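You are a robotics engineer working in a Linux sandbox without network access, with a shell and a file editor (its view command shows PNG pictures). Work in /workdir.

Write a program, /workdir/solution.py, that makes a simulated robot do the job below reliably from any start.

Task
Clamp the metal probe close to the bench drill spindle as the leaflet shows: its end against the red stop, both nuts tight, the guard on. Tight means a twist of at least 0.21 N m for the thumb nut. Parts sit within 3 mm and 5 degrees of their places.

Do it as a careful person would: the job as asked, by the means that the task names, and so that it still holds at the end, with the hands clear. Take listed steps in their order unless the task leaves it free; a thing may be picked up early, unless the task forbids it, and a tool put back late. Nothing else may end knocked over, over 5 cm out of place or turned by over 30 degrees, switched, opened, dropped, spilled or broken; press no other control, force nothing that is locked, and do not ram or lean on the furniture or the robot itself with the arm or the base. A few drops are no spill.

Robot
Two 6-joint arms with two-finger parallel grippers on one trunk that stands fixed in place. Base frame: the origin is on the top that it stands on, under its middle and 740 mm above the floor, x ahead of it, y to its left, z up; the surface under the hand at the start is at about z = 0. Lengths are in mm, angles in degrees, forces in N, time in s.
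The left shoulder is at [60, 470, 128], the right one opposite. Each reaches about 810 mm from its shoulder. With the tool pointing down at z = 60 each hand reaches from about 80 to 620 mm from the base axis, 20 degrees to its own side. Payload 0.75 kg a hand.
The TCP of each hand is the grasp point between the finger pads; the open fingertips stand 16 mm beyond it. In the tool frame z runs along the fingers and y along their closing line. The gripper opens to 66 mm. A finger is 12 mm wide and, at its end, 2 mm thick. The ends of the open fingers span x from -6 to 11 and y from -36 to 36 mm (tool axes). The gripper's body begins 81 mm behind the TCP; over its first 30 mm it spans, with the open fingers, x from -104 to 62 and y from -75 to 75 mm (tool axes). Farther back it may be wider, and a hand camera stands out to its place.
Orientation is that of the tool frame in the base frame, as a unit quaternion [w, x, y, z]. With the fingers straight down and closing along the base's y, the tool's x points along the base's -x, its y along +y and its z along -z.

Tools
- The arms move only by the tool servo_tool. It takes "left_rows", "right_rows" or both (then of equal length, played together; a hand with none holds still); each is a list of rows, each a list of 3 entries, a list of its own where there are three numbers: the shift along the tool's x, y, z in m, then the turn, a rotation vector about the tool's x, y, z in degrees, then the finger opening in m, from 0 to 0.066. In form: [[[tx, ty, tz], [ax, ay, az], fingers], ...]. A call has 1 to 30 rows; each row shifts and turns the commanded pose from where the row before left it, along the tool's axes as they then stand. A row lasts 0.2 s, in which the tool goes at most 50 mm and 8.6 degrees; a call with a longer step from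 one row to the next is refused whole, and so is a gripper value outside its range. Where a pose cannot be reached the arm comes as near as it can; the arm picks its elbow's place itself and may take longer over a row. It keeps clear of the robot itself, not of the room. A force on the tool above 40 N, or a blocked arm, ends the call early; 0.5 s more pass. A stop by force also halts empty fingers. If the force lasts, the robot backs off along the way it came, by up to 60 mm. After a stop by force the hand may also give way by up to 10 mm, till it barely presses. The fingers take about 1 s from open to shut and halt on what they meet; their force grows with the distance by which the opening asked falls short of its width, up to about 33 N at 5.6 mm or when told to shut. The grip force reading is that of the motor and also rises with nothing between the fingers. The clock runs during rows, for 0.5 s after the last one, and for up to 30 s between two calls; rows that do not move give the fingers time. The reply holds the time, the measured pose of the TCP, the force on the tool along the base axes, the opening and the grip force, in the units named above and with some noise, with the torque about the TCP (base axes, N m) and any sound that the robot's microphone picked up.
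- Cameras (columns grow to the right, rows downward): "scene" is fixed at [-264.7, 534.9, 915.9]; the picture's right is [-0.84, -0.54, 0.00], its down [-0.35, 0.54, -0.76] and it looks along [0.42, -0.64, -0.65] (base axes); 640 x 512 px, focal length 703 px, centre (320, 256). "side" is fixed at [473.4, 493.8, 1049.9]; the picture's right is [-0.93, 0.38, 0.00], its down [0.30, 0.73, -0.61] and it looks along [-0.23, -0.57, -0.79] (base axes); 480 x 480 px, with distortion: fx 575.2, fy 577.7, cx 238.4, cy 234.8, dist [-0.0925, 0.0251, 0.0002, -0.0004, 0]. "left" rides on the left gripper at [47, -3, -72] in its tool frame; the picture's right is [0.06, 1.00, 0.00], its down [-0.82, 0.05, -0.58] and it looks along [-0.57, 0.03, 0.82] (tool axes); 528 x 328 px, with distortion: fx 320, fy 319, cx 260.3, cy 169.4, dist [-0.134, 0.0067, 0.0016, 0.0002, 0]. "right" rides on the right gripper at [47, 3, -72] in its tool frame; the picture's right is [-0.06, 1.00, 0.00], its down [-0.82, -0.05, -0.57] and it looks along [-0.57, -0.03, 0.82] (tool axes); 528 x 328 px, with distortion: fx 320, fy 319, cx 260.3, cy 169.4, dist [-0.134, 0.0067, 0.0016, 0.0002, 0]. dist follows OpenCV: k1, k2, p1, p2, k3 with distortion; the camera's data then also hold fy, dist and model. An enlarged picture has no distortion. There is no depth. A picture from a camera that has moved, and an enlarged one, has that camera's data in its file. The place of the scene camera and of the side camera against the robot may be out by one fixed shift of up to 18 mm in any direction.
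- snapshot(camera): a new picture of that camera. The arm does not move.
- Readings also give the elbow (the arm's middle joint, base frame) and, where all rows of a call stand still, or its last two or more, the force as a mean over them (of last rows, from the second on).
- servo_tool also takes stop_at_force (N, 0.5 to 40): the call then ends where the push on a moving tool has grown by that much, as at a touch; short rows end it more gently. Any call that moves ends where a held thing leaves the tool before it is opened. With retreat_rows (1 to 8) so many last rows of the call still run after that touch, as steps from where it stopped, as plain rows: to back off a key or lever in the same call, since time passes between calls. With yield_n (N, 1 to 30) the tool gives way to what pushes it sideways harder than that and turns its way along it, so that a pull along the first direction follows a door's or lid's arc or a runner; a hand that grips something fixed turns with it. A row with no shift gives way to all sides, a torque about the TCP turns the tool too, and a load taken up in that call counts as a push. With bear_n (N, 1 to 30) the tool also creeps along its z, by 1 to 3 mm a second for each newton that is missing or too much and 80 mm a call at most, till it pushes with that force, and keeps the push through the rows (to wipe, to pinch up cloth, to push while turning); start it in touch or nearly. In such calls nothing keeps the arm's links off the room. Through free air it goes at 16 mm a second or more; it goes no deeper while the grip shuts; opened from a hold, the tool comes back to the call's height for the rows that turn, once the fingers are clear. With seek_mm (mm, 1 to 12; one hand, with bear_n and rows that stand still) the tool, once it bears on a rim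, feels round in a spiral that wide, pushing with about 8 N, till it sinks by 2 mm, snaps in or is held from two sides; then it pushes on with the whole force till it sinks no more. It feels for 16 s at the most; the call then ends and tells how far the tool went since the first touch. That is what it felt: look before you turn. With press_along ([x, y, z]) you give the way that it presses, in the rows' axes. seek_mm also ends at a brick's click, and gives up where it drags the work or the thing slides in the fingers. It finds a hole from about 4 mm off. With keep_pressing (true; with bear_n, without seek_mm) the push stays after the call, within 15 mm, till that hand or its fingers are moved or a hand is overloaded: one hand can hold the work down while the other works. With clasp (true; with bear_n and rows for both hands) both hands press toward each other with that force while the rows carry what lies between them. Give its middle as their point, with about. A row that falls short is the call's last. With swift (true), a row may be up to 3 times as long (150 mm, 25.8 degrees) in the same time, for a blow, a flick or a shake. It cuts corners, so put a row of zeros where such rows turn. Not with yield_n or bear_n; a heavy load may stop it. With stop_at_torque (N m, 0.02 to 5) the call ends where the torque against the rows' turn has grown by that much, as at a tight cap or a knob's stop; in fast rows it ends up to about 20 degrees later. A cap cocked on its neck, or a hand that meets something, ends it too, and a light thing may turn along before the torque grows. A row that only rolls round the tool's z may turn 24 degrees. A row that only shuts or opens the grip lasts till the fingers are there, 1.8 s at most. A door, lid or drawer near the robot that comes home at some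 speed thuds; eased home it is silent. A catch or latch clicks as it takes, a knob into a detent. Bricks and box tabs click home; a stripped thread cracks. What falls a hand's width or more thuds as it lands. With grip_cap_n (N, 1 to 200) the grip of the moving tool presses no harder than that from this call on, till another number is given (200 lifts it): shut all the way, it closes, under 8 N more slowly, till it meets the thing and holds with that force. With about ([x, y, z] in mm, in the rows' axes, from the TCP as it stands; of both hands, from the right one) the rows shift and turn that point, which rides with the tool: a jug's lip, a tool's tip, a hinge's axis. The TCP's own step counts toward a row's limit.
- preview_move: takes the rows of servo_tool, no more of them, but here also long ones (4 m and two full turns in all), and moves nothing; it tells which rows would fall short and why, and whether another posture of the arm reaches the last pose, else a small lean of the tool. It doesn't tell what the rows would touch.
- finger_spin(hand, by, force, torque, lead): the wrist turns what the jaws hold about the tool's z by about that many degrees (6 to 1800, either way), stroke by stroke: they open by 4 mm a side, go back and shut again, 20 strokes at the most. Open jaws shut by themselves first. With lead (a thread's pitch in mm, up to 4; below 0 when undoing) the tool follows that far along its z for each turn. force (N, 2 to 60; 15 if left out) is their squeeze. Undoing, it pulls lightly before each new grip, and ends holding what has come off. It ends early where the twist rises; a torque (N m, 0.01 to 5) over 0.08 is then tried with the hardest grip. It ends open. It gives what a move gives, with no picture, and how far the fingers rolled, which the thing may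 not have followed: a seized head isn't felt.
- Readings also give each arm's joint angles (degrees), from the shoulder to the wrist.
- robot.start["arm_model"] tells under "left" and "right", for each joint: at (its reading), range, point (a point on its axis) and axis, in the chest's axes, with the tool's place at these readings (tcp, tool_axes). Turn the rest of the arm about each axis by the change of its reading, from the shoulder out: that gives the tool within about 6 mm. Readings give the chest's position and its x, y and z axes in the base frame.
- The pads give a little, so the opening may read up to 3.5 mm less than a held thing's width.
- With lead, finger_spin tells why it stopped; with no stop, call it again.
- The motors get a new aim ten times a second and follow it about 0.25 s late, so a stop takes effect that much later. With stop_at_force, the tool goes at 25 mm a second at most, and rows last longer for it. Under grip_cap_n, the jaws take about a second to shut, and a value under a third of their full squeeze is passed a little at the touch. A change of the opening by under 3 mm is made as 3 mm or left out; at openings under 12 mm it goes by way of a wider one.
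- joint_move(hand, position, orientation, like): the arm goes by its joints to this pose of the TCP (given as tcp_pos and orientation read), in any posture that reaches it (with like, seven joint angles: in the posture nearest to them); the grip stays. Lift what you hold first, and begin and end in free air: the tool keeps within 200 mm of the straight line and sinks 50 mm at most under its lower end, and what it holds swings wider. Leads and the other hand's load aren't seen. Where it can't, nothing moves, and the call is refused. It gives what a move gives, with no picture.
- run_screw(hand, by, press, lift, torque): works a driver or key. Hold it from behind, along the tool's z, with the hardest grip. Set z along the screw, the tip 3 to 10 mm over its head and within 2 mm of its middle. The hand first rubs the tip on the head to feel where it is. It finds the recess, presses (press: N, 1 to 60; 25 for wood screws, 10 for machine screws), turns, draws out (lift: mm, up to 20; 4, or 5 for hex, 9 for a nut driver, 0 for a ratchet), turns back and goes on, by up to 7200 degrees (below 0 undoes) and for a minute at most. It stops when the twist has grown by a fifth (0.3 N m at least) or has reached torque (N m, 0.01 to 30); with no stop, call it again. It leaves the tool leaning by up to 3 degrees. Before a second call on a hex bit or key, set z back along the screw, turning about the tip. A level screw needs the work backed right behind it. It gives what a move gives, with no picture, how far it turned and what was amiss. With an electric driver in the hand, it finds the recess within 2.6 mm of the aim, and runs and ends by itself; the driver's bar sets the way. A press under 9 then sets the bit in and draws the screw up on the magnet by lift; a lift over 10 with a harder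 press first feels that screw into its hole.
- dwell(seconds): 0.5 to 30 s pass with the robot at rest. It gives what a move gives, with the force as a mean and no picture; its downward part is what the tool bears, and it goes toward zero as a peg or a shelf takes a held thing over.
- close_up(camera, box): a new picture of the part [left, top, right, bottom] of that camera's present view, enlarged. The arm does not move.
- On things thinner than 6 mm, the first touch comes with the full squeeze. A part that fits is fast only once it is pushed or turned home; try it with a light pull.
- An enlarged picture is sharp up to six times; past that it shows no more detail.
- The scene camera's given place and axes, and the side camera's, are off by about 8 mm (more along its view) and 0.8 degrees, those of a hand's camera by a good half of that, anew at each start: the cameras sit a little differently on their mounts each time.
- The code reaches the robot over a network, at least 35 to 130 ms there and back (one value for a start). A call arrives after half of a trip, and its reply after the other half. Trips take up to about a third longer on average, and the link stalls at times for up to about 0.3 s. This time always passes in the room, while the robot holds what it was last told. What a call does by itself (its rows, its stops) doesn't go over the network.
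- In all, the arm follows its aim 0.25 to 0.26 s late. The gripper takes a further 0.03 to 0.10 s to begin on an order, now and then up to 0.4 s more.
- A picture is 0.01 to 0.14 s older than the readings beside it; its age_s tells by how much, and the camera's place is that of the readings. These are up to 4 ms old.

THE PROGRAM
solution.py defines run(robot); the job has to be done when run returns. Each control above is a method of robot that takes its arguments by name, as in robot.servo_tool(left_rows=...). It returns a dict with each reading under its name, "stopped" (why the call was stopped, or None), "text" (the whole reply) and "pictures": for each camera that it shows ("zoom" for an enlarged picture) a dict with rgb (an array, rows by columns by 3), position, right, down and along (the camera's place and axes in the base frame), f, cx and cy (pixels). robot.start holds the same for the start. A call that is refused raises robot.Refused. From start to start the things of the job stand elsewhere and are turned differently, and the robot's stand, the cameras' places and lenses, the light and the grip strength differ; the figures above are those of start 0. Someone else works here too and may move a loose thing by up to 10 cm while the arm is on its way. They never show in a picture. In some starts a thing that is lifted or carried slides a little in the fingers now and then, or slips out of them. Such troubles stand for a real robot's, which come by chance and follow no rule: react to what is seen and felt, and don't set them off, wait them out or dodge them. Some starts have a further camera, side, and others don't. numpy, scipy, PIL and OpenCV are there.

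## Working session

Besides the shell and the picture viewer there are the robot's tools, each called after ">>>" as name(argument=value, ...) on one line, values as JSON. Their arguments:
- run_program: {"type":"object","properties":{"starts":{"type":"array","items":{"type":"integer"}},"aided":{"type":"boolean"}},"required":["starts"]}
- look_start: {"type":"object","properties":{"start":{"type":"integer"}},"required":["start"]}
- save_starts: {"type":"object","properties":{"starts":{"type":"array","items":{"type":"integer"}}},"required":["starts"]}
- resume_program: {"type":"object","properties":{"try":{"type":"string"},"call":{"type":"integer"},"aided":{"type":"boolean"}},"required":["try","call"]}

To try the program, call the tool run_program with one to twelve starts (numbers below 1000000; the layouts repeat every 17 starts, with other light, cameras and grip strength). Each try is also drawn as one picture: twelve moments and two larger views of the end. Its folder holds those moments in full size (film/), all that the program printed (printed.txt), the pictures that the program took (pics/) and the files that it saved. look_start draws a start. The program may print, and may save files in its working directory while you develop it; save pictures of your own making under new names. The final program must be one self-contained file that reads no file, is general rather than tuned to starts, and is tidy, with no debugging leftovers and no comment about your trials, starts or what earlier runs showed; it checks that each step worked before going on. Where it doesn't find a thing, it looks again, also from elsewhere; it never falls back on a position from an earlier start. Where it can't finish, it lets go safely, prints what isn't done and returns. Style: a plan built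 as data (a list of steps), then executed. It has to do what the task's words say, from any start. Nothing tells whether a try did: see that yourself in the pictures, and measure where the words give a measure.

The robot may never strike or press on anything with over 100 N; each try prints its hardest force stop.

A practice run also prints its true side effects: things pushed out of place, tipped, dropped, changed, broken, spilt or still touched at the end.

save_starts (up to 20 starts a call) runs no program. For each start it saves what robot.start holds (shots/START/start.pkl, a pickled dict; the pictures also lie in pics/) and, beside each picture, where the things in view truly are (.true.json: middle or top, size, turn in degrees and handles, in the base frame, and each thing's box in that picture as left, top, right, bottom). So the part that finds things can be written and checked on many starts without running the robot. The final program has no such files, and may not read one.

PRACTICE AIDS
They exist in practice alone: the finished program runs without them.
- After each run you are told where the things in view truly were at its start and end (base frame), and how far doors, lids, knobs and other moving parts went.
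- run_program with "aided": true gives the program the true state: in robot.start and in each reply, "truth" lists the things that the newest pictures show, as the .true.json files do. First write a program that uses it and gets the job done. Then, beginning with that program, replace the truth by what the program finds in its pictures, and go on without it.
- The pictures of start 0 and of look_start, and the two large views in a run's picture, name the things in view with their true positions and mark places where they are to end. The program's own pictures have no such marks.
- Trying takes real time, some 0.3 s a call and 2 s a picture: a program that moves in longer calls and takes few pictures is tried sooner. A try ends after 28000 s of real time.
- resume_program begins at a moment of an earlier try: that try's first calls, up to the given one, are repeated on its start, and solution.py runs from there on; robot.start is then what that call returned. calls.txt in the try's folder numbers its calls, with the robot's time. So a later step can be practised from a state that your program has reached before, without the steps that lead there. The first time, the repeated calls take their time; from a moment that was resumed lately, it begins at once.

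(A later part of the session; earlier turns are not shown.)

```bash
cd /workdir; cat src/40_view.py src/45_find.py
```

```text
# --------------------------------------------------------------------------- seeing


class View:
    """A picture with its lens, its camera's pose, and the bodies that stand in its way."""

    def __init__(self, picture, pose, blockers=()):
        self.picture = picture
        self.rgb = np.asarray(picture['rgb'], np.float32)
        self.smooth = cv2.GaussianBlur(self.rgb, (0, 0), 0.7)
        self.size = np.array(self.rgb.shape[1::-1])
        self.focal = np.array([picture['f'], picture.get('fy', picture['f'])], float)
        self.centre = np.array([picture['cx'], picture['cy']], float) - 0.5
        self.dist = np.array(picture.get('dist', np.zeros(5)), float)
        self.pose = pose
        self.blockers = list(blockers)

    @property
    def eye(self):
        return self.pose[:3, 3]

    def project(self, points):
        """The pixels of points; what lies far outside the picture stays outside."""
        local = (np.asarray(points, float) - self.eye) @ self.pose[:3, :3]
        depth = np.maximum(local[..., 2], 1e-3)
        x, y = local[..., 0] / depth, local[..., 1] / depth
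        r2 = np.minimum(x * x + y * y, 1.8)
        k1, k2, p1, p2, k3 = self.dist
        gain = 1 + r2 * (k1 + r2 * (k2 + r2 * k3))
        bent = np.stack([x * gain + 2 * p1 * x * y + p2 * (r2 + 2 * x * x),
                         y * gain + 2 * p2 * x * y + p1 * (r2 + 2 * y * y)], axis=-1)
        return np.clip(bent, -50, 50) * self.focal + self.centre

    def ground(self, pixels, height):
        """Where the rays through pixels meet the level of this height; rays that rise end far off."""
        bent = (np.asarray(pixels, float) - self.centre) / self.focal
        flat = cv2.undistortPoints(bent.reshape(-1, 1, 2), np.eye(3), self.dist).reshape(bent.shape)
        rays = flat @ self.pose[:3, :2].T + self.pose[:3, 2]
        return self.eye + rays * (height - self.eye[2]) / np.minimum(rays[..., 2:], -0.02)

    def grid(self, step):
        return np.stack(np.meshgrid(*(np.arange(step / 2, n, step) for n in self.size)), axis=-1)

    def colours(self):
        """Masks of the kit's colours, judged against the wood of the bench."""
        r, g, b = np.log(self.smooth + 4).transpose(2, 0, 1)
        warm, red, bright = r - b, r - g, (r + g + b) / 3
        wood = (warm > 0.5) & (warm < 1.3) & (red > 0.17) & (red < 0.5) & (r > 4.2)
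        usual = [np.median(v[wood]) for v in (warm, red, bright)] if wood.mean() > 0.01 else (0.8, 0.27, 4.6)
        warm, red, bright = warm - usual[0], red - usual[1], bright - usual[2]
        return {'black': (bright < -0.85) & (warm < 0.2), 'grey': (warm < -0.4 * usual[0]) & (bright > -0.6),
                'red': red > 0.65, 'yellow': (warm > 0.55) & (red < 0.65)}

    def coolness(self):
        """The view with warm colours dark and all greys bright: so bare metal shows on wood, however it shines."""
        r, _, b = np.log(self.rgb + 4).transpose(2, 0, 1)
        grey = np.clip(130 * (1.3 - r + b), 0, 255)
        return View({**self.picture, 'rgb': np.dstack([grey] * 3)}, self.pose, self.blockers)

    def inside(self, pixels, margin=2.0):
        return np.all((pixels > margin) & (pixels < self.size - 1 - margin), axis=-1)

    def shows(self, points, blockers=()):
        points = np.asarray(points, float)
        return self.inside(self.project(points)) & ~hidden(points, self.eye, [*self.blockers, *blockers], 0.0)

    def sample(self, pixels):
        pixels = np.asarray(pixels, np.float32)
        grid = pixels.reshape(len(pixels), -1, 2)
        colours = cv2.remap(self.smooth, grid, None, cv2.INTER_CUBIC, borderMode=cv2.BORDER_REPLICATE)
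        return colours.reshape(*pixels.shape[:-1], 3)


class Edges:
    """The edges that a view shows near those of a shape at a supposed pose."""

    STEP = 0.5
    CHOICES = 4

    def __init__(self, view, shape, pose, reach, blockers=()):
        self.view = view
        points, along, weight = shape.outline(carry(inv(pose), view.eye))
        keep = view.shows(carry(pose, points), blockers)
        self.points, along, self.weight = points[keep], along[keep], weight[keep]
        if not keep.any():
            return
        placed = carry(pose, self.points)
        self.pixels = view.project(placed)
        self.scale = view.focal[0] / np.linalg.norm(placed - view.eye, axis=1)
        run = view.project(carry(pose, self.points + 0.05 * along)) - self.pixels
        self.weight = self.weight * np.clip(np.linalg.norm(run, axis=1) / (0.03 * self.scale), 0, 1)
        run = unit(run)
        self.normal = run[:, ::-1] * [1, -1]
        span = float(np.clip(reach * np.median(self.scale), 3.0, 70.0))
        offsets = np.arange(-span - 1, span + 1.01, self.STEP)
        rays = self.pixels[:, None] + offsets[None, :, None] * self.normal[:, None]
        profile = sum(view.sample(rays + k * run[:, None]) for k in (-1.5, 0, 1.5)) / 3
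        slope = np.linalg.norm(ndimage.gaussian_filter1d(profile, 1.2, axis=1, order=1), axis=2) / self.STEP
        level = ndimage.gaussian_filter1d(profile.mean(axis=2), 8, axis=1)
        contrast = slope / (level + 40) * view.inside(rays, 0.5)
        middle = slope[:, 1:-1]
        peaks = np.where((middle > slope[:, :-2]) & (middle >= slope[:, 2:]), contrast[:, 1:-1], 0.0)
        near = np.exp(-0.5 * (offsets[1:-1] / span) ** 2)
        best = np.argsort(-peaks * near, axis=1)[:, :self.CHOICES]
        rows = np.arange(len(best))[:, None]
        left, top, right = (slope[rows, best + k] for k in range(3))
        fine = 0.5 * (left - right) / np.minimum(left - 2 * top + right, -1e-6)
        self.offsets = offsets[best + 1] + self.STEP * np.clip(fine, -1, 1)
        strength = np.maximum(peaks[rows, best] - 0.008, 0.0)
        self.strength = strength / (strength + 0.04)

    def position(self, pose):
        """How far across its edge each point has gone at this pose, in pixels."""
        return np.einsum('ij,ij->i', self.view.project(carry(pose, self.points)) - self.pixels, self.normal)

    def match(self, pose, blur):
        """Each point's miss, in pixels, and the trust in it, with so many mm allowed."""
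        miss = self.offsets - self.position(pose)[:, None]
        width = np.maximum(blur * self.scale, 0.7)[:, None]
        trust = self.strength * np.exp(-0.5 * (miss / width) ** 2)
        rows, best = np.arange(len(miss)), trust.argmax(axis=1)
        return miss[rows, best], trust[rows, best] * self.weight


class Fit:
    """A fitted pose, how well the edges bear it out (0 to 1), and what they tell of it."""

    def __init__(self, pose, score=0.0, support=0.0, information=np.zeros((6, 6))):
        self.pose, self.score, self.support, self.information = pose, score, support, information


def fit_shape(shape, views, guess, doubt, reach=4.0, blockers=(), start=None):
    """Fit a shape to the edges in the views. Doubt is that of the guess, along and about its axes."""
    doubt = np.asarray(doubt, float)
    prior = np.diag(doubt ** -2.0) if doubt.ndim == 1 else np.linalg.inv(doubt)
    nudges = [twist(0.01 * v) for v in np.eye(6)]
    pose = guess if start is None else start
    reaches = [reach / 2 ** k for k in range(8) if k == 0 or reach / 2 ** k > 0.35]
    for span in [reach, *reaches]:
        found = [Edges(view, shape, pose, 2 * span, blockers) for view in views]
        found = [edges for edges in found if len(edges.points)]
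        if not found:
            return Fit(pose)
        slopes = [np.stack([edges.position(pose @ n) / 0.01 for n in nudges], axis=1) for edges in found]
        for blur in (span, 0.8 * span, 0.6 * span, 0.5 * span):
            information, pull = np.zeros((6, 6)), np.zeros(6)
            for edges, slope in zip(found, slopes):
                miss, trust = edges.match(pose, blur)
                trust = trust / (1.0 + (edges.scale * max(0.25, blur)) ** 2)
                information += slope.T @ (slope * trust[:, None])
                pull += slope.T @ (miss * trust)
            pose = pose @ twist(np.linalg.solve(information + prior, pull - prior @ untwist(inv(guess) @ pose)))
    support = sum(edges.match(pose, 0.3)[1].sum() for edges in found)
    return Fit(pose, support / max(sum(edges.weight.sum() for edges in found), 1e-9), support, information)


# --------------------------------------------------------------------------- finding things

BENCH = np.array([(-20.0, -620.0), (560.0, 230.0)])  # the corners of the part of the bench that is searched
LYING = [4, 4, 1, 1, 1, 8]  # the doubt in the pose of a thing that lies on the bench, in the bench's axes


def in_axes(doubt, axes):
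    """The spread that this doubt along and about other axes has in a thing's own; axes: its pose in those."""
    both = np.kron(np.eye(2), axes[:3, :3])
    return both.T @ np.diag(np.square(doubt)) @ both


def best_fit(shape, views, guesses, doubt, reach, blockers=()):
    fits = [fit_shape(shape, views, guess, in_axes(doubt, guess), reach, blockers) for guess in guesses]
    return max(fits, key=lambda fit: fit.score * fit.support)


def match_outline(signs, inside, rim):
    """The best score (up to 2) and place of a patch that is of the colour inside and not on its rim."""
    kernel = (inside / max(inside.sum(), 1) - rim / max(rim.sum(), 1)).astype(np.float32)
    scores = cv2.filter2D(signs, -1, kernel, borderType=cv2.BORDER_CONSTANT)
    row, column = np.unravel_index(scores.argmax(), scores.shape)
    return float(scores[row, column]), row, column


def find_plate(view):
    """The plate's fit in a view, with no idea of where it stands."""
    step = 4.0
    xs, ys = (np.arange(low, high, step) for low, high in BENCH.T)
    points = np.stack([*np.meshgrid(xs, ys, indexing='ij'), np.full((len(xs), len(ys)), PLATE_HEIGHT)], axis=-1)
    columns, rows = np.clip(view.project(points).round().astype(int), 0, view.size - 1).transpose(2, 0, 1)
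    seen = view.shows(points.reshape(-1, 3)).reshape(rows.shape)
    signs = (seen * np.where(view.colours['grey'][rows, columns], 1, -1)).astype(np.float32)
    patch = np.stack(np.meshgrid(*[np.arange(-180, 181, step)] * 2, indexing='ij'), axis=-1)
    found = []
    for yaw in range(-90, 90, 3):
        out = (np.abs(patch @ turn(z=yaw)[:2, :2]) - PLATE_HALF).max(axis=-1)
        found.append((*match_outline(signs, out < 0, (out > 0) & (out < 20)), yaw))
    _, i, j, yaw = max(found)
    guesses = [shift(xs[i], ys[j], PLATE_HEIGHT) @ turn(z=yaw + flip) for flip in (0, 180)]
    return max((best_fit(PLATE, [view], guesses, [25, 25, 20, 5, 5, 6], reach) for reach in (12, 6)),
               key=lambda fit: fit.support)


def open_pixels(view, blockers):
    """The mask of the pixels that show the searched part of the bench."""
    points = view.ground(view.grid(4), 1.0)
    free = np.all((points[..., :2] > BENCH[0]) & (points[..., :2] < BENCH[1]), axis=-1)
    free &= ~hidden(points.reshape(-1, 3), view.eye, [*view.blockers, *blockers], 1.0).reshape(free.shape)
    return cv2.resize(free.astype(np.uint8), tuple(view.size), interpolation=cv2.INTER_NEAREST) > 0


def silhouette(view, kind, pose):
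    """The outline of a part's coloured body, in pixels."""
    return cv2.convexHull(view.project(carry(pose, kind.painted)).astype(np.float32))[:, 0]


def poses_for_blob(view, kind, signs, box, centre, level):
    """The poses in which a part of this kind would best fill a blob: score, pose, whether it is the usual."""
    left, top, width, height = box
    out = []
    for number, rest in enumerate(kind.rests):
        rest = shift(z=max(level, kind.level)) @ rest
        middle = carry(rest, kind.painted).mean(axis=0)
        place = view.ground(centre, middle[2])
        spans = np.sort(np.ptp(carry(rest, kind.painted), axis=0)[:2])
        turns = [0] if kind.round and abs(rest[2, 2]) > 0.9 else np.arange(0, 180, min(12, 70 * spans[0] / spans[1]))
        found = []
        for yaw in turns:
            pose = shift(*place) @ turn(z=yaw) @ shift(*-middle) @ rest
            outline = silhouette(view, kind, pose) - centre
            if not 0.25 < width * height / max(np.prod(np.ptp(outline, axis=0)), 1) < 12:
                continue
            half = int(np.abs(outline).max()) + 5
            inside = np.zeros((2 * half + 1,) * 2, np.uint8)
            cv2.fillConvexPoly(inside, np.int32((outline + half) * 16), 1, shift=4)
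            inside = cv2.erode(inside, np.ones((2, 2), np.uint8)) if inside.sum() > 150 * 9 else inside
            rim = cv2.dilate(inside, np.ones((7, 7), np.uint8)) - inside
            x, y = max(left - 8, 0), max(top - 8, 0)
            score, row, column = match_outline(signs[y:top + height + 8, x:left + width + 8], inside, rim)
            found.append((score, shift(*view.ground((x + column, y + row), middle[2]) - place) @ pose))
        if found:
            out.append((*max(found, key=lambda item: item[0]), number == 0))
    return out


def find_parts(view, kinds, blockers, level=0.0):
    """All that look like parts of these kinds, lying on this level, as (merit, kind, pose)."""
    free = open_pixels(view, blockers)
    out = []
    for kind in kinds:
        mask = view.colours[kind.colour] & free
        signs = (free * np.where(mask, 1, -1)).astype(np.float32)
        _, _, boxes, centres = cv2.connectedComponentsWithStats(
            cv2.morphologyEx(mask.astype(np.uint8), cv2.MORPH_CLOSE, np.ones((3, 3), np.uint8)))
        for box, centre in zip(boxes[1:], centres[1:]):
            matches = poses_for_blob(view, kind, signs, box[:4], centre, level) if box[4] > 40 else []
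            top = max([match[0] for match in matches], default=0.0)
            options = []
            for likeness, guess, usual in matches:
                if likeness > max(1.15, top - 0.2):
                    flips = (0,) if kind.round and abs(guess[2, 2]) > 0.9 else (0, 180)
                    fit = best_fit(kind.shape, [view], [spun(guess, kind.middle, a) for a in flips], LYING, 3.0, blockers)
                    options.append((likeness * fit.score * (1.15 if usual else 1.0), kind, fit.pose))
            out += sorted(options, key=lambda option: -option[0])[:1]
    return sorted(out, key=lambda option: -option[0])


def probe_slide(views, pose):
    """How far along its axis the probe lies from this pose, told by its ends before a warm ground; or None."""
    steps, slides = np.arange(-30, 30, 0.2), []
    across = np.r_[-5, np.arange(-2, 2.1, 0.5), 5][:, None] * unit(np.cross(EZ, pose[:3, 2]))
    before = np.repeat([0, 1 / 15], [16, 15])
    for view, side in itertools.product(views, (-1, 1)):
        ridge = carry(pose, side * (PROBE_HALF + steps)[:, None] * EZ) + PROBE_RADIUS * EZ
        cool = view.coolness.sample(view.project(ridge[:, None] + across))[..., 0]
        rod, flanks = cool[:, 1:-1].max(axis=1), cool[:, [0, -1]].max(axis=1)
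        fall = ndimage.convolve1d(rod, before - before[::-1])
        fall *= view.shows(ridge) & (ndimage.convolve1d(rod - flanks, before) > 30)
        if fall.max() > 35:
            slides.append(side * steps[fall.argmax()])
    return np.median(slides) if slides else None


def fit_probe(views, guesses, doubt, blockers=()):
    fit = max((best_fit(PROBE.shape, some, guesses, doubt, 3.0, blockers)
               for some in (views, [view.coolness for view in views])), key=lambda fit: fit.score)
    fit.pose = fit.pose @ shift(z=probe_slide(views, fit.pose) or 0.0)
    return fit


def find_leaflet(views, blockers, behind):
    """The pose of the middle of the leaflet's foot, which stands behind this x; or None."""
    feet = []
    for view in views:
        pixels = view.grid(4)
        points = view.ground(pixels, 0.0)
        mask = view.colours['grey'][2::4, 2::4] & (points[..., 0] > behind) & (points[..., 1] < BENCH[1, 1] - 200)
        mask &= ~hidden(points.reshape(-1, 3), view.eye, [*view.blockers, *blockers], 6.0).reshape(mask.shape)
        _, labels, boxes, _ = cv2.connectedComponentsWithStats(
            cv2.morphologyEx(mask.astype(np.uint8), cv2.MORPH_OPEN, np.ones((5, 5), np.uint8)))
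        feet += [points[labels == k] for k in range(1, len(boxes)) if boxes[k, 4] > 500]
    if not feet:
        return None
    feet = np.vstack(feet)
    near = feet[feet[:, 0] < np.percentile(feet[:, 0], 0.5) + 60]
    middle = near.mean(axis=0)
    depth, yaw = max((np.percentile((near - middle) @ turn(z=yaw)[:3, 0], 1), yaw) for yaw in range(-15, 16))
    return shift(*middle) @ turn(z=yaw) @ shift(depth - 4)
```

```bash
cd /workdir; cat src/50_kin.py src/60_room.py src/70_arm.py
```

```text
# --------------------------------------------------------------------------- arm kinematics

DOWN = turn(y=180)  # fingers down, closing along y, the camera looking along x
ALONG_FOREARM = turn(y=90)


class Chain:
    """The six joints of an arm."""

    GRAVITY = 9.81e-3
    # The links that the joints carry: the joint, the mass in kg, and where it lies in the joint's frame.
    MASSES = ((1, 0.79, (21, 0, 226)), (2, 0.32, (106, 0, 0)), (3, 0.41, (251, 7, 0)),
              (4, 0.12, (47, 0, 10)), (5, 0.84, (100, 0, 18)))
    AXES = (EZ, EY, EY, EX, EY, EX)

    def __init__(self, model, chest):
        points = np.array(model['point'], float)
        self.shoulder = points[1] + chest
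        self.upper = np.linalg.norm(points[3] - points[1])
        self.fore = np.linalg.norm(points[5] - points[3])
        self.hand = np.linalg.norm(np.array(model['tcp']) - points[5])
        rise = (points[3] - points[1])[2] / self.upper
        reach = np.sign((points[3] - points[1])[:2] @ (points[5] - points[1])[:2])
        self.crook = reach * np.degrees(np.arccos(rise)) - model['at'][1]
        self.limits = np.array([model['range'][k] for k in (0, 1, 3, 4, 5, 6)], float)

    def links(self, q):
        """The frame of each joint, and last the tool's."""
        elbow = self.upper * np.array([np.sin(np.radians(self.crook)), 0, np.cos(np.radians(self.crook))])
        steps = (shift(*self.shoulder) @ turn(z=q[0]), turn(y=q[1]), shift(*elbow) @ turn(y=q[2] - 90),
                 turn(x=q[3]), shift(self.fore) @ turn(y=q[4]), turn(x=q[5]), shift(self.hand) @ ALONG_FOREARM)
        return list(itertools.accumulate(steps, np.matmul))

    def joints(self, pose):
        """The joint angles for a pose of the tool, or None where the arm is too short."""
        x, y, z = pose[:3, 3] - self.hand * pose[:3, 2] - self.shoulder
        out = np.hypot(x, y)
        far = np.hypot(out, z)
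        a, b = self.upper, self.fore
        if not abs(a - b) + 50 < far < a + b:
            return None
        upper = np.degrees(np.arctan2(out, z) - np.arccos((a * a + far * far - b * b) / (2 * a * far)))
        bend = np.degrees(np.arccos((far * far - a * a - b * b) / (2 * a * b)))
        q = [np.degrees(np.arctan2(y, x)), upper - self.crook, bend + self.crook]
        m = inv(turn(z=q[0]) @ turn(y=q[1] + q[2] - 90)) @ pose @ inv(ALONG_FOREARM)
        wrist = np.arctan2(m[1, 0], -m[2, 0]), np.arccos(np.clip(m[0, 0], -1, 1)), np.arctan2(m[0, 1], m[0, 2])
        return np.r_[q, np.degrees(wrist)]

    def slack(self, pose):
        """How many degrees the pose keeps from the joints' ends and from a stretched elbow or wrist."""
        q = self.joints(pose)
        if q is None:
            return -90.0
        return min(np.min(q - self.limits[:, 0]), np.min(self.limits[:, 1] - q), q[2] - self.crook - 12, q[4] - 12)

    def torques(self, q):
        """The torque of the arm's own weight on each joint, in N m."""
        links = self.links(q)
        out = np.zeros(6)
        for joint, mass, place in self.MASSES:
            centre = carry(links[joint], place)
            for k in range(1, joint + 1):
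                axis, arm = links[k][:3, :3] @ self.AXES[k], centre - links[k][:3, 3]
                out[k] += mass * self.GRAVITY * (axis[1] * arm[0] - axis[0] * arm[1])
        return out


class Calibration:
    """Where the hand and its camera truly are at given readings, learnt from views of the plate.

    The unknowns are each joint's offset and its flex under weight, the camera's seat, and the plate's place.
    """

    DOUBT = np.array([0.01, 0.6, 0.6, 3, 3, 3, 0.01, 0.05, 0.12, 0.5, 0.5, 0.5,
                      4, 4, 8, 0.4, 0.4, 0.4, 300, 300, 90])
    FLOOR = np.diag(np.array([0.2, 0.2, 0.3, 0.08, 0.08, 0.05]) ** 2)

    def __init__(self, chain, mount):
        self.chain, self.given_mount = chain, mount
        self.values = np.zeros(len(self.DOUBT))
        self.sights = []

    def unpack(self, values=None):
        values = self.values if values is None else values
        return (values[:6], values[6:12], self.given_mount @ twist(values[12:18]),
                shift(*values[18:20], PLATE_HEIGHT) @ turn(z=values[20]))

    @property
    def mount(self):
        return self.unpack()[2]

    @property
    def plate(self):
        return self.unpack()[3]

    def error(self, q):
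        """By how much the true joint angles exceed those read."""
        return self.values[:6] + self.values[6:12] * self.chain.torques(q)

    def true(self, q):
        return self.chain.links(q + self.error(q))[-1]

    def readings(self, pose):
        """The joint readings at which the tool truly has this pose."""
        q = self.chain.joints(pose)
        return q - self.error(q - self.values[:6])

    def add(self, q, camera, fit):
        """Take in a fit of the plate at the readings q, or without readings a fit of the fingers."""
        spread = np.linalg.inv(fit.information + 1e-4 * np.eye(6)) + self.FLOOR
        weight = np.linalg.inv(np.linalg.cholesky(spread))
        torques = None if q is None else self.chain.torques(q)
        self.sights.append((q, torques, inv(fit.pose) @ camera, weight))

    def misses(self, values):
        offsets, flex, mount, plate = self.unpack(values)
        out = []
        for q, torques, seen, weight in self.sights:
            thing = np.eye(4) if q is None else inv(self.chain.links(q + offsets + flex * torques)[-1]) @ plate
            out.append(weight @ untwist(seen @ inv(mount) @ thing))
        return np.array(out)

    def solve(self, rounds=1):
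        for _ in range(rounds):
            misses = self.misses(self.values)
            trust = 1 / np.sqrt(1 + (misses ** 2).sum(axis=1, keepdims=True) / 20)
            slope = np.stack([((self.misses(self.values + step) - misses) * trust).ravel() / 0.01
                              for step in 0.01 * np.eye(len(self.values))], axis=1)
            prior = np.diag(self.DOUBT ** -2.0)
            self.values -= np.linalg.solve(slope.T @ slope + prior,
                                           slope.T @ (misses * trust).ravel() + prior @ self.values)
# --------------------------------------------------------------------------- keeping clear


def gap(bodies, pose, points):
    """How far the points keep from the bodies at this pose, at the least."""
    local = np.c_[carry(inv(pose), points), np.ones(len(points))].T
    return min((planes @ local).max(axis=0).min(initial=np.inf) for planes in bodies)


BODY_PLANES = [hull(points) for points in HAND_BODY]
BODY_CORNERS = np.vstack(HAND_BODY)
FOREARM_PLANES = {joint: [hull(points) for points in bodies] for joint, bodies in FOREARM.items()}


@functools.lru_cache(None)
def finger_planes(opening):
    return [hull(points) for points in finger_points(opening)]


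class Solid:
    """Something that is in the way of the hand and of its camera."""

    def __init__(self, points, bodies, pose):
        self.points, self.bodies, self.pose = points, bodies, pose

    @classmethod
    def of(cls, bodies, pose=np.eye(4), step=10.0):
        return cls(np.vstack([cloud(points, step) for points in bodies]), [hull(points) for points in bodies], pose)


class Part(Solid):
    def __init__(self, kind, pose, merit=0.0, seen_from=None):
        super().__init__(kind.cloud, kind.shape.bodies, pose)
        self.kind, self.merit, self.seen_from, self.mounted = kind, merit, seen_from, False

    @property
    def middle(self):
        return carry(self.pose, self.kind.middle)


class Room:
    """The fixed things by name and the parts, as far as they are known. No hand goes below the floor."""

    def __init__(self):
        self.fixed, self.parts = {}, []
        self.floor = TALLEST

    def solids(self, without):
        return [solid for solid in [*self.fixed.values(), *self.parts] if solid not in without]

    def points(self, *without):
        return np.vstack([carry(solid.pose, solid.points) for solid in self.solids(without)])

    def bodies(self, *without):
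        return [body for solid in self.solids(without) for body in moved(solid.bodies, solid.pose)]


class Space:
    """The room that an arm has, with its fingers so far open and a load of points in them."""

    AMPLE = 12.0
    ARM_DOUBT = 3.0  # the forearm's place is known less well than the hand's

    def __init__(self, chain, points, floor, opening, load=None):
        self.chain, self.points, self.floor = chain, points, floor
        ends = [*finger_points(round(opening)), *([] if load is None else [load])]
        self.end_planes = [hull(points) for points in ends]
        self.end_corners = np.vstack(ends)

    def gaps(self, pose):
        """The slack of the joints, and the room round the arm's body and round its fingers and load."""
        slack = self.chain.slack(pose)
        if slack < 0:
            return np.array([slack, 0.0, 0.0])
        links = self.chain.links(self.chain.joints(pose))
        beside = self.points[np.abs(carry(inv(links[2]), self.points)[:, 1:]).max(axis=1) < 80]
        forearm = min(gap(planes, links[joint], beside) for joint, planes in FOREARM_PLANES.items()) - self.ARM_DOUBT
        near = self.points[np.linalg.norm(self.points - carry(pose, (0, 0, -80)), axis=1) < 200]
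        body = min(gap(BODY_PLANES, pose, near), forearm, carry(pose, BODY_CORNERS)[:, 2].min() - self.floor)
        ends = min(gap(self.end_planes, pose, near), carry(pose, self.end_corners)[:, 2].min() - self.floor)
        return np.array([slack, body, ends])

    def ease(self, poses):
        """How easily the arm works at all these poses: not at all below 0, with no worry at AMPLE."""
        worst = self.AMPLE
        for pose in poses:
            slack, body, ends = self.gaps(pose)
            worst = min(worst, 1.5 * (slack - 3), body - 6, 12 * (ends - 0.5))
            if worst < 0:
                break
        return worst

    def route(self, start, goal, clearance):
        """Joint angles from start to goal between which straight moves of the joints are free, or None."""
        def room(q):
            return self.gaps(self.chain.links(q)[-1])

        wanted = np.array([3.0, clearance, clearance])
        at_ends = [np.minimum(room(q) - 1.5, wanted) for q in (start, goal)]

        def free(q):
            needs = [least + REACHES.dot(np.abs(q - end)) / 12 for least, end in zip(at_ends, (start, goal))]
            return np.all(room(q) >= np.min([wanted, *needs], axis=0))

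        def passable(a, b):
            shares = np.linspace(0, 1, int(REACHES @ np.abs(b - a) / 15) + 3)[1:-1]
            return all(free(a + share * (b - a)) for share in sorted(shares, key=lambda s: abs(s - 0.5)))

        random = np.random.default_rng(0)
        nodes, known = [start, goal], {}
        ends = [self.chain.links(q)[-1] for q in nodes]
        ways_out = [self.chain.joints(shift(z=rise) @ end @ shift(z=-retreat))
                    for end in ends for rise, retreat in itertools.product((0, 50, 120), (0, 40, 100)) if rise + retreat]
        for spread in (0, 8, 15, 25, 35, 45):
            tried = start + random.random((6 * spread, 1)) * (goal - start) + random.normal(0, spread, (6 * spread, 6))
            nodes += [q for q in tried if np.all(room(q) >= wanted)][:25]
            nodes += [q for q in ways_out if spread == 8 and q is not None and free(q)]
            costs = np.linalg.norm((np.array(nodes)[:, None] - nodes) * REACHES, axis=2) + 20
            while True:
                for (i, j), ok in known.items():
                    costs[i, j] = costs[j, i] = costs[i, j] * ok
                before = dijkstra(costs, indices=1, return_predecessors=True)[1]
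                if before[0] < 0:
                    break
                way = [0]
                while way[-1] != 1:
                    way.append(before[way[-1]])
                for leg in zip(way, way[1:]):
                    if leg not in known:
                        known[leg] = passable(nodes[leg[0]], nodes[leg[1]])
                    if not known[leg]:
                        break
                else:
                    return [nodes[k] for k in way]
        return None


REACHES = np.array([7.0, 7.0, 6.0, 2.5, 3.5, 1.8])  # about how many mm the hand goes for a degree of each joint


# --------------------------------------------------------------------------- the arm


class Trouble(Exception):
    """A step did not work out."""


def camera_pose(picture):
    return frame(np.transpose([picture['right'], picture['down'], picture['along']]), picture['position'])


class Arm:
    """One arm and its camera. All poses that go in and out are true ones, as far as it is calibrated."""

    FRICTION = np.array([0.14, 0.36, 0.38, 0.17, 0.16, 0.13])  # by how much each moving joint trails its aim
    GAZE = unit((-0.43, 0.0, 0.9))  # the way from the camera to the middle of its free view

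    def __init__(self, robot, side, room):
        self.robot, self.side, self.room = robot, side, room
        self.reply = robot.start
        self.chain = Chain(robot.start['arm_model'][side], np.array(robot.start['chest position']))
        self.calibration = Calibration(self.chain, inv(self.read()) @ camera_pose(robot.start['pictures'][side]))
        self.aim = self.home = self.read()
        self.opening = self.width
        self.goal = self.chain.joints(self.aim)
        self.sag, self.drag, self.adrift = np.zeros(6), np.zeros(6), False
        self.held, self.in_hand, self.held_width = None, None, 0.0
        self.picture_readings, self.picture_shift = None, np.zeros(3)

    # ----- readings

    def read(self):
        w, *vector = self.reply[f'{self.side}_orientation']
        return frame(Rotation.from_quat([*vector, w]).as_matrix(), self.reply[f'{self.side}_tcp_pos'])

    @property
    def readings(self):
        return self.chain.joints(self.read())

    @property
    def pose(self):
        return self.calibration.true(self.readings)

    @property
    def bound_for(self):
        return self.calibration.true(self.goal)

    @property
    def width(self):
        return self.reply[f'{self.side}_gripper_width']

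    @property
    def slipped(self):
        return self.held is not None and self.width < self.held_width - 3.5

    def space(self, opening=None, without=()):
        load = None if self.held is None else carry(self.in_hand, self.held.kind.shape.points)
        return Space(self.chain, self.room.points(self.held, *without), self.room.floor,
                     self.width if opening is None else opening, load)

    # ----- moving

    def aims(self, goals):
        """What to command so that the joints come to read these angles, one after the other."""
        out = []
        for q in goals:
            self.drag = np.clip(self.drag + (q - self.goal) / 0.1, -1, 1)
            self.goal = q
            out.append(self.chain.links(q + self.sag + self.drag * self.FRICTION)[-1])
        return out

    def rows(self, aims, longest):
        """The rows that take the command through these poses, each so many times the usual row at most."""
        rows, last = [], self.aim
        for aim in aims:
            step = untwist(inv(last) @ aim)
            count = int(max(np.linalg.norm(step[:3]) / 48, np.linalg.norm(step[3:]) / 8.4) / longest) + 1
            for pose in [between(last, aim, (k + 1) / count) for k in range(count)]:
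                step, last = untwist(inv(last) @ pose).round(6), pose
                rows.append([(step[:3] / 1000).tolist(), step[3:].tolist(), self.opening / 1000])
        return rows

    def play(self, aims, **options):
        """Command these poses row by row; tell why the arm stopped early, if it did."""
        rows, self.aim = self.rows(aims, 3 if options.get('swift') else 1), aims[-1]
        for first in range(0, len(rows), 30):
            self.reply = self.robot.servo_tool(**{f'{self.side}_rows': rows[first:first + 30]}, **options)
            if self.reply['stopped']:
                log('STOP', self.reply['stopped'], self.width, self.reply['right_ft_force'])  #dev
                self.aim, self.goal, self.adrift = self.read(), self.readings, True
                break
        if self.slipped:
            raise Trouble(f'the {self.held.kind.name} slipped out of the fingers')
        return self.reply['stopped']

    def may_reach(self, pose):
        """Whether the robot, which keeps clear of itself, would let the tool come to a pose near its foot."""
        nearer = shift(*3 * unit((self.chain.shoulder - pose[:3, 3]) * [1, 1, 0])) @ pose
        above, end = (self.calibration.readings(raised(nearer, rise)) for rise in (120, 0))
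        way = [*np.linspace(self.goal, above, 7)[1:], end]
        rows = self.rows([self.chain.links(q + self.sag)[-1] for q in way], np.inf)
        return f'{len(rows)} (row' not in self.robot.preview_move(**{f'{self.side}_rows': rows})['text']

    def follow(self, poses, **options):
        if any(self.chain.joints(pose) is None for pose in poses):
            raise Trouble('a pose is out of reach')
        return self.play(self.aims([self.calibration.readings(pose) for pose in poses]), **options)

    def line(self, start, end, pace):
        """Poses along a straight line, pace mm apart at most."""
        step = untwist(inv(start) @ end)
        count = int(max(np.linalg.norm(step[:3]), 3 * np.linalg.norm(step[3:])) / pace) + 1
        return [between(start, end, (k + 1) / count) for k in range(count)]

    def glide(self, *ends, pace=8.0, **options):
        """Go on from the last goal along straight lines."""
        poses = [pose for a, b in zip([self.bound_for, *ends], ends) for pose in self.line(a, b, pace)]
        return self.follow(poses + poses[-1:], **options)

    def learn_sag(self, share):
        """In free air, take a share of what the joints fall short by as their sag.

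        A stop moves the command unseen; then the joints tell where the command stands instead.
        """
        if self.adrift:
            self.goal, self.adrift = self.readings, False
            self.aim = self.aims([self.goal])[0]
        self.sag = np.clip(self.sag + share * (self.goal - self.readings), -3, 3)

    def travel(self, target):
        """Go to a pose through free air."""
        self.learn_sag(0)
        space = self.space(max(self.width, self.opening))
        ways = (space.route(self.chain.joints(self.pose), self.chain.joints(target), clearance)
                for clearance in (22, 15, 10) if space.gaps(target).min() > 0)
        way = next(filter(None, ways), None)
        if way is None:
            raise Trouble('there is no free way for the arm')
        poses = []
        for a, b in zip(way, way[1:]):
            count = int(max(np.linalg.norm((b - a) * REACHES) / 30, np.abs(b - a).max() / 7)) + 2
            shares = np.linspace(0, 1, count + 1)[1:]
            shares = (shares + np.sin(shares * np.pi / 2) ** 2) / 2
            poses += [self.chain.links(a + share * (b - a))[-1] for share in [*shares, 1.0]]
        if self.follow(poses):
            raise Trouble('the arm met something on its way')
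        far_off = np.linalg.norm((self.pose - target)[:3, 3]) > 6
        log('  far off', (self.pose - target)[:3, 3], self.sag) if far_off else None  #dev
        self.learn_sag(0.8 if far_off else 0.5)
        if far_off:
            self.follow([target] * 2)

    def settle(self, target, way, point=TIP, tolerance=0.8):
        """Come to rest at a pose along a way, and come again till a point of the tool is on it."""
        before = shift(*-10 * unit(way)) @ target
        goal = self.calibration.readings(target)
        back = self.calibration.readings(before) - goal
        back = np.where(np.abs(back) < 0.7, np.copysign(0.7, back), back)
        stopped = self.follow([*self.line(self.bound_for, before, 8), *self.line(before, target, 3.4), target])
        for attempt in range(5):
            miss = carry(self.pose, point) - carry(target, point)
            along = miss @ unit(way)
            across = np.linalg.norm(miss - along * unit(way))
            log('  settle', attempt, miss, round(np.linalg.norm(untwist(inv(target) @ self.pose)[3:]), 2), self.sag)  #dev
            if stopped or np.linalg.norm(miss) > 15:
                raise Trouble('the arm does not get where it should')
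            if attempt == 4 or (across < tolerance * (1 + 0.15 * attempt) and abs(along) < 1.6):
                return
            self.learn_sag(0.7)
            stopped = self.play(self.aims([goal + share * back for share in (1, 1, 0.6, 0.3, 0, 0)]))

    def grip(self, opening, **options):
        self.opening = float(np.clip(opening, 0, FULL_OPENING))
        self.play([self.aim], **options)

    # ----- looking

    def view(self, picture):
        camera = camera_pose(picture)
        camera[:3, 3] += self.picture_shift
        self.picture_readings = self.chain.joints(camera @ inv(self.calibration.given_mount))
        tool = self.calibration.true(self.picture_readings)
        blockers = moved(finger_planes(round(self.width)), tool)
        view = View(picture, tool @ self.calibration.mount, blockers)
        dump(view, tool, self)  #dev
        return view

    def look(self):
        picture = self.robot.snapshot(camera=self.side)['pictures'][self.side]
        self.picture_shift = (self.read() @ self.calibration.given_mount)[:3, 3] - picture['position']
        return self.view(picture)

    def zoom(self, view, points, margin=12):
        """An enlarged picture of where these points lie in a view."""
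        pixels = view.project(points)
        low, high = pixels.min(axis=0) - margin, pixels.max(axis=0) + margin
        half = view.size / 2 * np.clip(((high - low) / view.size).max(), 0.2, 1.0)
        middle = np.clip((low + high) / 2, half, view.size - half)
        box = [int(round(v)) for v in (*(middle - half), *(middle + half))]
        return self.view(self.robot.close_up(camera=self.side, box=box)['pictures']['zoom'])

    def viewpoint(self, point, distance, bearing=None, leans=(0, 15, 30)):
        """A free pose from which the camera sees a point, from this bearing if it can; or None."""
        space, bodies, here = self.space(), self.room.bodies(self.held), self.chain.joints(self.pose)
        options = []
        for yaw, lean, further in itertools.product(range(0, 360, 20), leans, (0, 50, 100)):
            pose = turn(z=yaw) @ turn(y=lean) @ DOWN
            pose = shift(*point - carry(pose, self.calibration.mount[:3, 3] + (distance + further) * self.GAZE)) @ pose
            if self.chain.slack(pose) > 6:
                off = np.linalg.norm((self.chain.joints(pose) - here) * REACHES) / 5 if bearing is None else abs(
                    wrap(yaw - bearing))
                options.append((off + further + 2 * leans.index(lean), pose))
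        for _, pose in sorted(options, key=lambda option: option[0]):
            eye = carry(pose, self.calibration.mount[:3, 3])
            if min(space.gaps(pose)[1:]) > 28 and not hidden((point + 45 * EZ)[None], eye, bodies, 5.0)[0]:
                return pose
        return None
```

```bash
cd /workdir; cat src/80_bench.py src/85_choose.py
```

```text
# --------------------------------------------------------------------------- getting to know the bench

LEAFLET = [np.array([(x, y, z) for y in (-330, 300) for x, z in ((0, 0), (135, TALLEST), (150, TALLEST), (15, 0))])]
ARM_FOOT = [cylinder(0, 0, 104, 0, 9), cylinder(0, 0, 66, 0, 80), cylinder(0, 0, 50, 80, 170)]
NEAR_ARM_FOOT = np.vstack([cylinder(0, 0, 106, 0, 10), cylinder(0, 0, 110, 60, 110), cylinder(0, 0, 66, 110, 180)])
MAST = [cylinder(0, 0, 50, 0, 500)]
PROBE_REST = [corners((-22, -26, z - 8), (22, 2, z + 8)) for z in (-55, 55)] + [corners((-22, -26, -70), (22, -20, 70))]
NEIGHBOURS = [corners((375, 100, 0), (430, 280, 130))]


class Bench:
    """Keeps the room up to date from what the arm's camera sees."""

    CLUTTER = 130.0  # the height to keep above while the parts are not yet known

    def __init__(self, robot):
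        self.room = Room()
        self.arm = Arm(robot, 'right', self.room)
        foot = shift(*self.arm.chain.shoulder[:2])
        self.room.fixed['foot'] = Solid(cloud(NEAR_ARM_FOOT, 8), [hull(points) for points in ARM_FOOT], foot)
        self.room.fixed['mast'] = Solid.of(MAST, step=14)

    @property
    def plate(self):
        return self.room.fixed['plate'].pose

    def loose(self, kind=None):
        return [part for part in self.room.parts
                if not part.mounted and part is not self.arm.held and kind in (None, part.kind)]

    def spots(self, part):
        """Free places on the bench that the arm reaches with ease, the best first."""
        grid = np.array(list(itertools.product(np.arange(120, 440, 20), np.arange(-480, 40, 20), [0.0])))
        free = cKDTree(self.room.points(part) * [1, 1, 0]).query(grid)[0] - np.ptp(part.points, axis=0).max() / 2
        far = np.linalg.norm((grid - self.arm.chain.shoulder)[:, :2], axis=1)
        cost = np.abs(far - 330) + np.linalg.norm(grid - part.middle, axis=1) / 2 - 4 * np.minimum(free, 35)
        out = []
        for k in np.argsort(cost):
            if free[k] > 10 and all(np.linalg.norm(grid[k] - spot) > 35 for spot in out):
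                out.append(grid[k])
        return out[:12]

    def lift(self, part):
        """How far to lift a part so that it comes clear of any pin that stands in it."""
        points, body = self.room.points(part), carry(part.pose, part.points)
        points = points[points[:, 2] < PLATE_HEIGHT + STUD_HEIGHT + 1]
        within = points[cKDTree(body[:, :2]).query(points[:, :2])[0] < 3]
        return max(40.0, within[:, 2].max(initial=0) - body[:, 2].min() + 10)

    def missing(self):
        return [kind for kind in KINDS if sum(part.kind is kind for part in self.room.parts) < kind.count]

    # ----- calibration

    def sight_fingers(self):
        """Learn how the camera sits on the hand."""
        arm, calibration = self.arm, self.arm.calibration
        for opening in (25, FULL_OPENING):
            arm.grip(opening)
            shape = finger_shape(arm.width)
            views = [arm.look()]
            views.append(arm.zoom(views[0], carry(arm.pose, shape.edges[:, :3]), 30))
            views = [View(view.picture, calibration.mount) for view in views]
            starts = [shift(*calibration.mount[:3, :3] @ v) for v in itertools.product((-3, 3), (-3, 3), (-8, 0, 8))]
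            fit = max((fit_shape(shape, views, np.eye(4), [8, 8, 8, 0.5, 0.5, 0.5], 4, start=start)
                       for start in [np.eye(4), *starts]), key=lambda fit: fit.support)
            log('fingers', untwist(fit.pose), round(fit.score, 2))  #dev
            if fit.score > 0.6:
                calibration.add(None, calibration.mount, fit)
                calibration.solve(2)

    def sight_plate(self, view, afresh=False):
        """Calibrate the arm further by the plate, if the view shows enough of it."""
        calibration = self.arm.calibration
        if afresh:
            fit = find_plate(view)
        else:
            early = len(calibration.sights) < 7
            doubt, reach = ([10, 10, 10, 3, 3, 3], 8) if early else ([2, 2, 2, 0.7, 0.7, 0.7], 2)
            blockers = self.room.bodies(self.room.fixed['plate'])
            fit = fit_shape(PLATE, [view], self.plate, doubt, reach, blockers)
            log('  plate', untwist(inv(self.plate) @ fit.pose), round(fit.score, 2), round(fit.support))  #dev
        if fit.score < 0.52 or fit.support < 100:
            return False
        if 'plate' not in self.room.fixed:
            calibration.values[18:] = *fit.pose[:2, 3], heading(fit.pose)
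            bodies = [cylinder(*body) for body in DRILL + PINS] + [corners((*-PLATE_HALF, -PLATE_HEIGHT), (*PLATE_HALF, 0))]
            self.room.fixed['plate'] = Solid.of(bodies, step=6)
        calibration.add(self.arm.picture_readings, view.pose, fit)
        calibration.solve(3 if len(calibration.sights) < 7 else 1)
        self.room.fixed['plate'].pose = calibration.plate
        return True

    def look_at(self, point, distance, bearing=None, leans=(0, 15, 30)):
        """A view of a point, or None where the arm cannot get one."""
        pose = self.arm.viewpoint(np.asarray(point, float), distance, bearing, leans)
        if pose is None:
            return None
        self.arm.travel(pose)
        return self.arm.look()

    def find_plate(self):
        ahead = self.arm.chain.shoulder * [1, 1, 0]
        for leans, bearing, reach in itertools.product(((0, 15), (15, 30)), (35, 60, 10, -20), (400, 300, 500)):
            view = self.look_at(ahead + reach * turn(z=bearing)[:3, 0], 450, bearing, leans)
            if view is not None and self.sight_plate(view, afresh=True):
                return
        raise Trouble("the drill's plate is nowhere to be seen")

    def survey(self):
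        self.sight_fingers()
        self.find_plate()
        behind = carry(self.plate, corners((*-PLATE_HALF, 0), (*PLATE_HALF, 0)))[:, 0].max()
        self.room.fixed['leaflet'] = Solid.of(LEAFLET, shift(behind, self.plate[1, 3] - 70), 14)
        self.room.floor = self.CLUTTER
        seen = []
        for bearing, lean in ((20, 0), (-10, -25), (-40, 0), (60, -30), (90, 0), (110, 30), (150, 15), (170, 35)):
            view = self.look_at(carry(self.plate, (-5, -20, 0)), 250, heading(self.plate) + bearing, (lean, lean / 2))
            if view is not None:
                self.sight_plate(view) or self.sight_plate(view, afresh=True)
                seen.append((view, self.arm.picture_readings))
        if len(self.arm.calibration.sights) < 6:
            raise Trouble('the plate shows too poorly to calibrate the arm')
        log('calibration', self.arm.calibration.values)  #dev
        for view, readings in seen:
            view.pose = self.arm.calibration.true(readings) @ self.arm.calibration.mount
        leaflet = find_leaflet([view for view, _ in seen], self.room.bodies(self.room.fixed['leaflet']), behind)
        if leaflet is not None:
            self.room.fixed['leaflet'].pose = leaflet
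        log('leaflet', leaflet is not None and untwist(leaflet))  #dev
        self.room.fixed['neighbours'] = Solid.of(NEIGHBOURS)
        self.search(self.plate[:3, 3], self.missing)
        for probe in self.loose(PROBE):
            self.room.fixed['rest'] = Solid.of(PROBE_REST, probe.pose, 5)
        self.room.floor = 0.0

    # ----- parts

    def search(self, around, wanted):
        """Look the bench over, outward from a point and then from other sides, till nothing is wanted."""
        floor, self.room.floor = self.room.floor, max(self.room.floor, 60.0)
        grid = np.array([(x, y, 0.0) for x, y in itertools.product(*(np.arange(a + 50, b, 50) for a, b in BENCH.T))])
        grid = grid[np.argsort(np.linalg.norm(grid - around, axis=1))]
        fixed = self.room.bodies(*self.room.parts)
        grid = grid[[not hidden(point[None], point + 400 * EZ, fixed, 15.0)[0] for point in grid]]
        for aside in (0, 70, -70):
            left = grid
            while len(left) and wanted():
                bearing = np.degrees(np.arctan2(*(left[0] - self.arm.chain.shoulder)[1::-1]))
                near = left[np.linalg.norm(left - left[0], axis=1) < 130].mean(axis=0)
                view = self.look_at(near, 320, bearing + aside, (15, 0, 30))
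                left = left[1:]
                if view is not None:
                    self.sight_plate(view)
                    self.notice(view)
                    left = left[[not self.in_sight(view, corners(p - (30, 30, 0), p + 30), fixed) for p in left]]
        self.room.floor = floor

    def find_again(self, part):
        """Look for a part that is no longer where it was."""
        self.room.parts = [other for other in self.room.parts if other is not part]
        self.search(part.middle * [1, 1, 0], lambda: part.kind in self.missing())

    @staticmethod
    def in_sight(view, points, blockers):
        return view.shows(points, blockers).all() and np.linalg.norm(points[0] - view.eye) < 480

    def notice(self, view):
        """Bring the loose parts up to date with a view."""
        loose = self.loose()
        kinds = [kind for kind in KINDS if kind in self.missing() or self.loose(kind)]
        found = find_parts(view, kinds, self.room.bodies(*loose, self.room.fixed.get('rest')))
        found = [Part(kind, pose, merit * min(1.2, (350 / np.linalg.norm(pose[:3, 3] - view.eye)) ** 0.5), view.eye)
                 for merit, kind, pose in found if merit > 0.7]
        log('  found', [(p.kind.name, p.middle.round().tolist(), round(tilt(p.pose)), round(p.merit, 2)) for p in found])  #dev
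        for part in loose:
            blockers = self.room.bodies(part, self.room.fixed.get('rest'))
            if (self.in_sight(view, carry(part.pose, part.kind.painted) + 0.5 * EZ, blockers)
                    and not any(new.kind is part.kind and self.overlap(new, part) for new in found)
                    and best_fit(part.kind.shape, [view], [part.pose], LYING, 3.0, blockers).score < 0.35):
                log('  gone', part.kind.name, part.middle)  #dev
                self.room.parts.remove(part)
        for new in found:
            rivals = [part for part in self.loose() if self.overlap(new, part)]
            if all(new.merit > part.merit for part in rivals):
                same = [part for part in rivals if part.kind is new.kind][:1]
                self.room.parts = [part for part in self.room.parts if part in same or part not in rivals]
                if same:
                    same[0].pose, same[0].merit, same[0].seen_from = new.pose, new.merit, view.eye
                else:
                    self.room.parts.append(new)

    @staticmethod
    def overlap(a, b):
        reach = 60 if a.kind is b.kind is PROBE else 15
        return (np.linalg.norm((a.middle - b.middle)[:2]) < reach
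                or gap(a.bodies, a.pose, carry(b.pose, b.points)) < -3)


# --------------------------------------------------------------------------- choosing grasps

STANDOFF = 55.0  # from where the hand looks at a part before it takes it
HOVER = 25.0  # how high over its pin a part arrives


class Grasp(NamedTuple):
    """A way to hold a part: the tool's pose in the part's frame, and how far askew the hand comes."""
    tool: np.ndarray
    pinch: Pinch
    lean: float
    cost: float
    swivel: float = 0.0
    roll: float = 0.0

    @property
    def opening(self):
        return FULL_OPENING if self.swivel or self.roll else min(self.pinch.width + 14, FULL_OPENING)

    @property
    def square(self):
        return self._replace(swivel=0.0, roll=0.0)

    def sides(self, kind, pose):
        """The poses of the tool, pointing down more than sideways, with the part at this pose."""
        tools = [alike @ self.tool for alike in kind.alike(pose)]
        return [spun(turned(tool, TIP, self.roll * np.cross(EZ, tool[:3, 1])), TIP, self.swivel)
                for tool in tools if tool[2, 2] < -0.62 and abs(tool[2, 1]) < 0.15]


@functools.lru_cache(None)
def grasps(kind):
    """All ways to hold a kind; the lean is toward the side without the camera, from upright."""
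    out = []
    for rank, pinch in enumerate(kind.pinches):
        up = kind.rests[0][2, :3]
        up = up if abs(up @ pinch.closing) < 0.5 else np.roll(up, 1)
        for side, lean in itertools.product((1,) if kind.round else (1, -1), range(-180, 180, 5)):
            upright = frame(np.c_[np.cross(side * pinch.closing, up), side * pinch.closing, up], pinch.point)
            tool = upright @ turn(y=lean) @ DOWN @ shift(*pinch.depth * EZ - TIP)
            out.append(Grasp(tool, pinch, lean, 6.0 * rank))
    return out


class Chooser:
    """Works out how the hand can take a part and put it down, with room to spare."""

    def __init__(self, bench):
        self.bench, self.arm, self.room = bench, bench.arm, bench.room

    def space(self, grasp, part=None):
        return Space(self.arm.chain, self.room.points(self.arm.held, part), 0.0, grasp.opening)

    def near_foot(self, tool):
        foot = self.room.fixed['foot']
        return gap(BODY_PLANES + finger_planes(34), tool, carry(foot.pose, foot.points)) < 22

    def best_side(self, part, pose, grasp, rises=(40,)):
        """The ease and the tool's pose on the best side of a part at this pose."""
        best = (-np.inf, None)
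        tools = sorted(grasp.sides(part.kind, pose), key=lambda tool: -self.arm.chain.slack(tool))
        space = self.space(grasp, part) if tools else None
        for tool in tools:
            ease = space.ease([tool, back(tool, 20), back(tool, STANDOFF), *(raised(tool, rise) for rise in rises)])
            if ease > max(best[0], 0) and self.near_foot(tool) and not self.arm.may_reach(tool):
                continue
            best = max(best, (ease, tool), key=lambda option: option[0])
            if ease >= Space.AMPLE:
                break
        return best

    def place_side(self, step, part, grasp):
        rise = step.rise + HOVER
        return self.best_side(part, self.bench.plate @ step.goal, grasp, (rise / 2, rise))

    def endings(self, step, part):
        """The grasps with which a step can be carried out, each with its ease and its cost, the best first."""
        options = [(self.place_side(step, part, grasp)[0], grasp.cost + abs(grasp.lean - step.lean) / 10, grasp)
                   for grasp in grasps(step.kind)]
        return sorted((option for option in options if option[0] >= 0), key=lambda option: option[1] - option[0])

    def direct(self, endings, part, pose):
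        """The merit of the best of these grasps for a part at this pose, the grasp, and the tool's pose."""
        best = (-np.inf, None, None)
        for place_ease, cost, grasp in endings:
            if place_ease - cost > best[0]:
                ease, tool = self.best_side(part, pose, grasp)
                if ease >= 0 and min(ease, place_ease) - cost > best[0]:
                    best = (min(ease, place_ease) - cost, grasp, tool)
        return best

    def holds(self, part):
        """Ways to take a part up as it lies, each with its merit and the tool's pose; askew only where need be."""
        out = []
        for rolls, swivels in (((0,), (0,)), ((0,), (-1, -0.5, 0.5, 1)), ((-1, -0.7, 0.7, 1), (-1, -0.5, 0, 0.5, 1))):
            for grasp in grasps(part.kind) if max([hold[0] for hold in out], default=0) < 3 else []:
                askew = {(a * grasp.pinch.swivel, b * grasp.pinch.roll) for a in swivels for b in rolls
                         if (grasp.pinch.swivel or not a) and (grasp.pinch.roll or not b)}
                for swivel, roll in askew:
                    hold = grasp._replace(swivel=swivel, roll=roll)
                    ease, tool = self.best_side(part, part.pose, hold)
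                    if ease >= 0:
                        awkward = (abs(swivel) + abs(roll)) / 6 + angle_between(-tool[:3, 2], EZ) / 15
                        out.append((ease - grasp.cost - awkward, hold, tool))
        return out

    def detour(self, endings, parts):
        """A part, a grasp, the tool's pose, and a pose on the bench from where the part is easier to take."""
        holds = sorted(((*hold, part) for part in parts for hold in self.holds(part)), key=lambda hold: -hold[0])
        spots = {part: self.bench.spots(part) for part in parts}

        @functools.lru_cache(None)
        def stations(part, number, least):
            rest = part.kind.rests[number]
            yaws = (0,) if part.kind.round and abs(rest[2, 2]) > 0.9 else sorted(range(-180, 180, 30), key=abs)
            poses = (shift(*spot) @ turn(z=yaw) @ rest @ shift(*-part.kind.middle) for spot in spots[part] for yaw in yaws)
            poses = (raised(pose, -carry(pose, part.kind.shape.points)[:, 2].min()) for pose in poses)
            good = (pose for pose in poses if self.direct(endings[:12], part, pose)[0] >= least)
            return list(itertools.islice(good, 30))

        for least in (4, -4, -np.inf):
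            for _, grasp, tool, part in holds:
                straight = grasp.square
                for number, rest in enumerate(part.kind.rests):
                    for pose in stations(part, number, least) if straight.sides(part.kind, rest) else []:
                        if self.best_side(part, pose, straight)[0] >= 4:
                            return part, grasp, tool, pose
        return None
```

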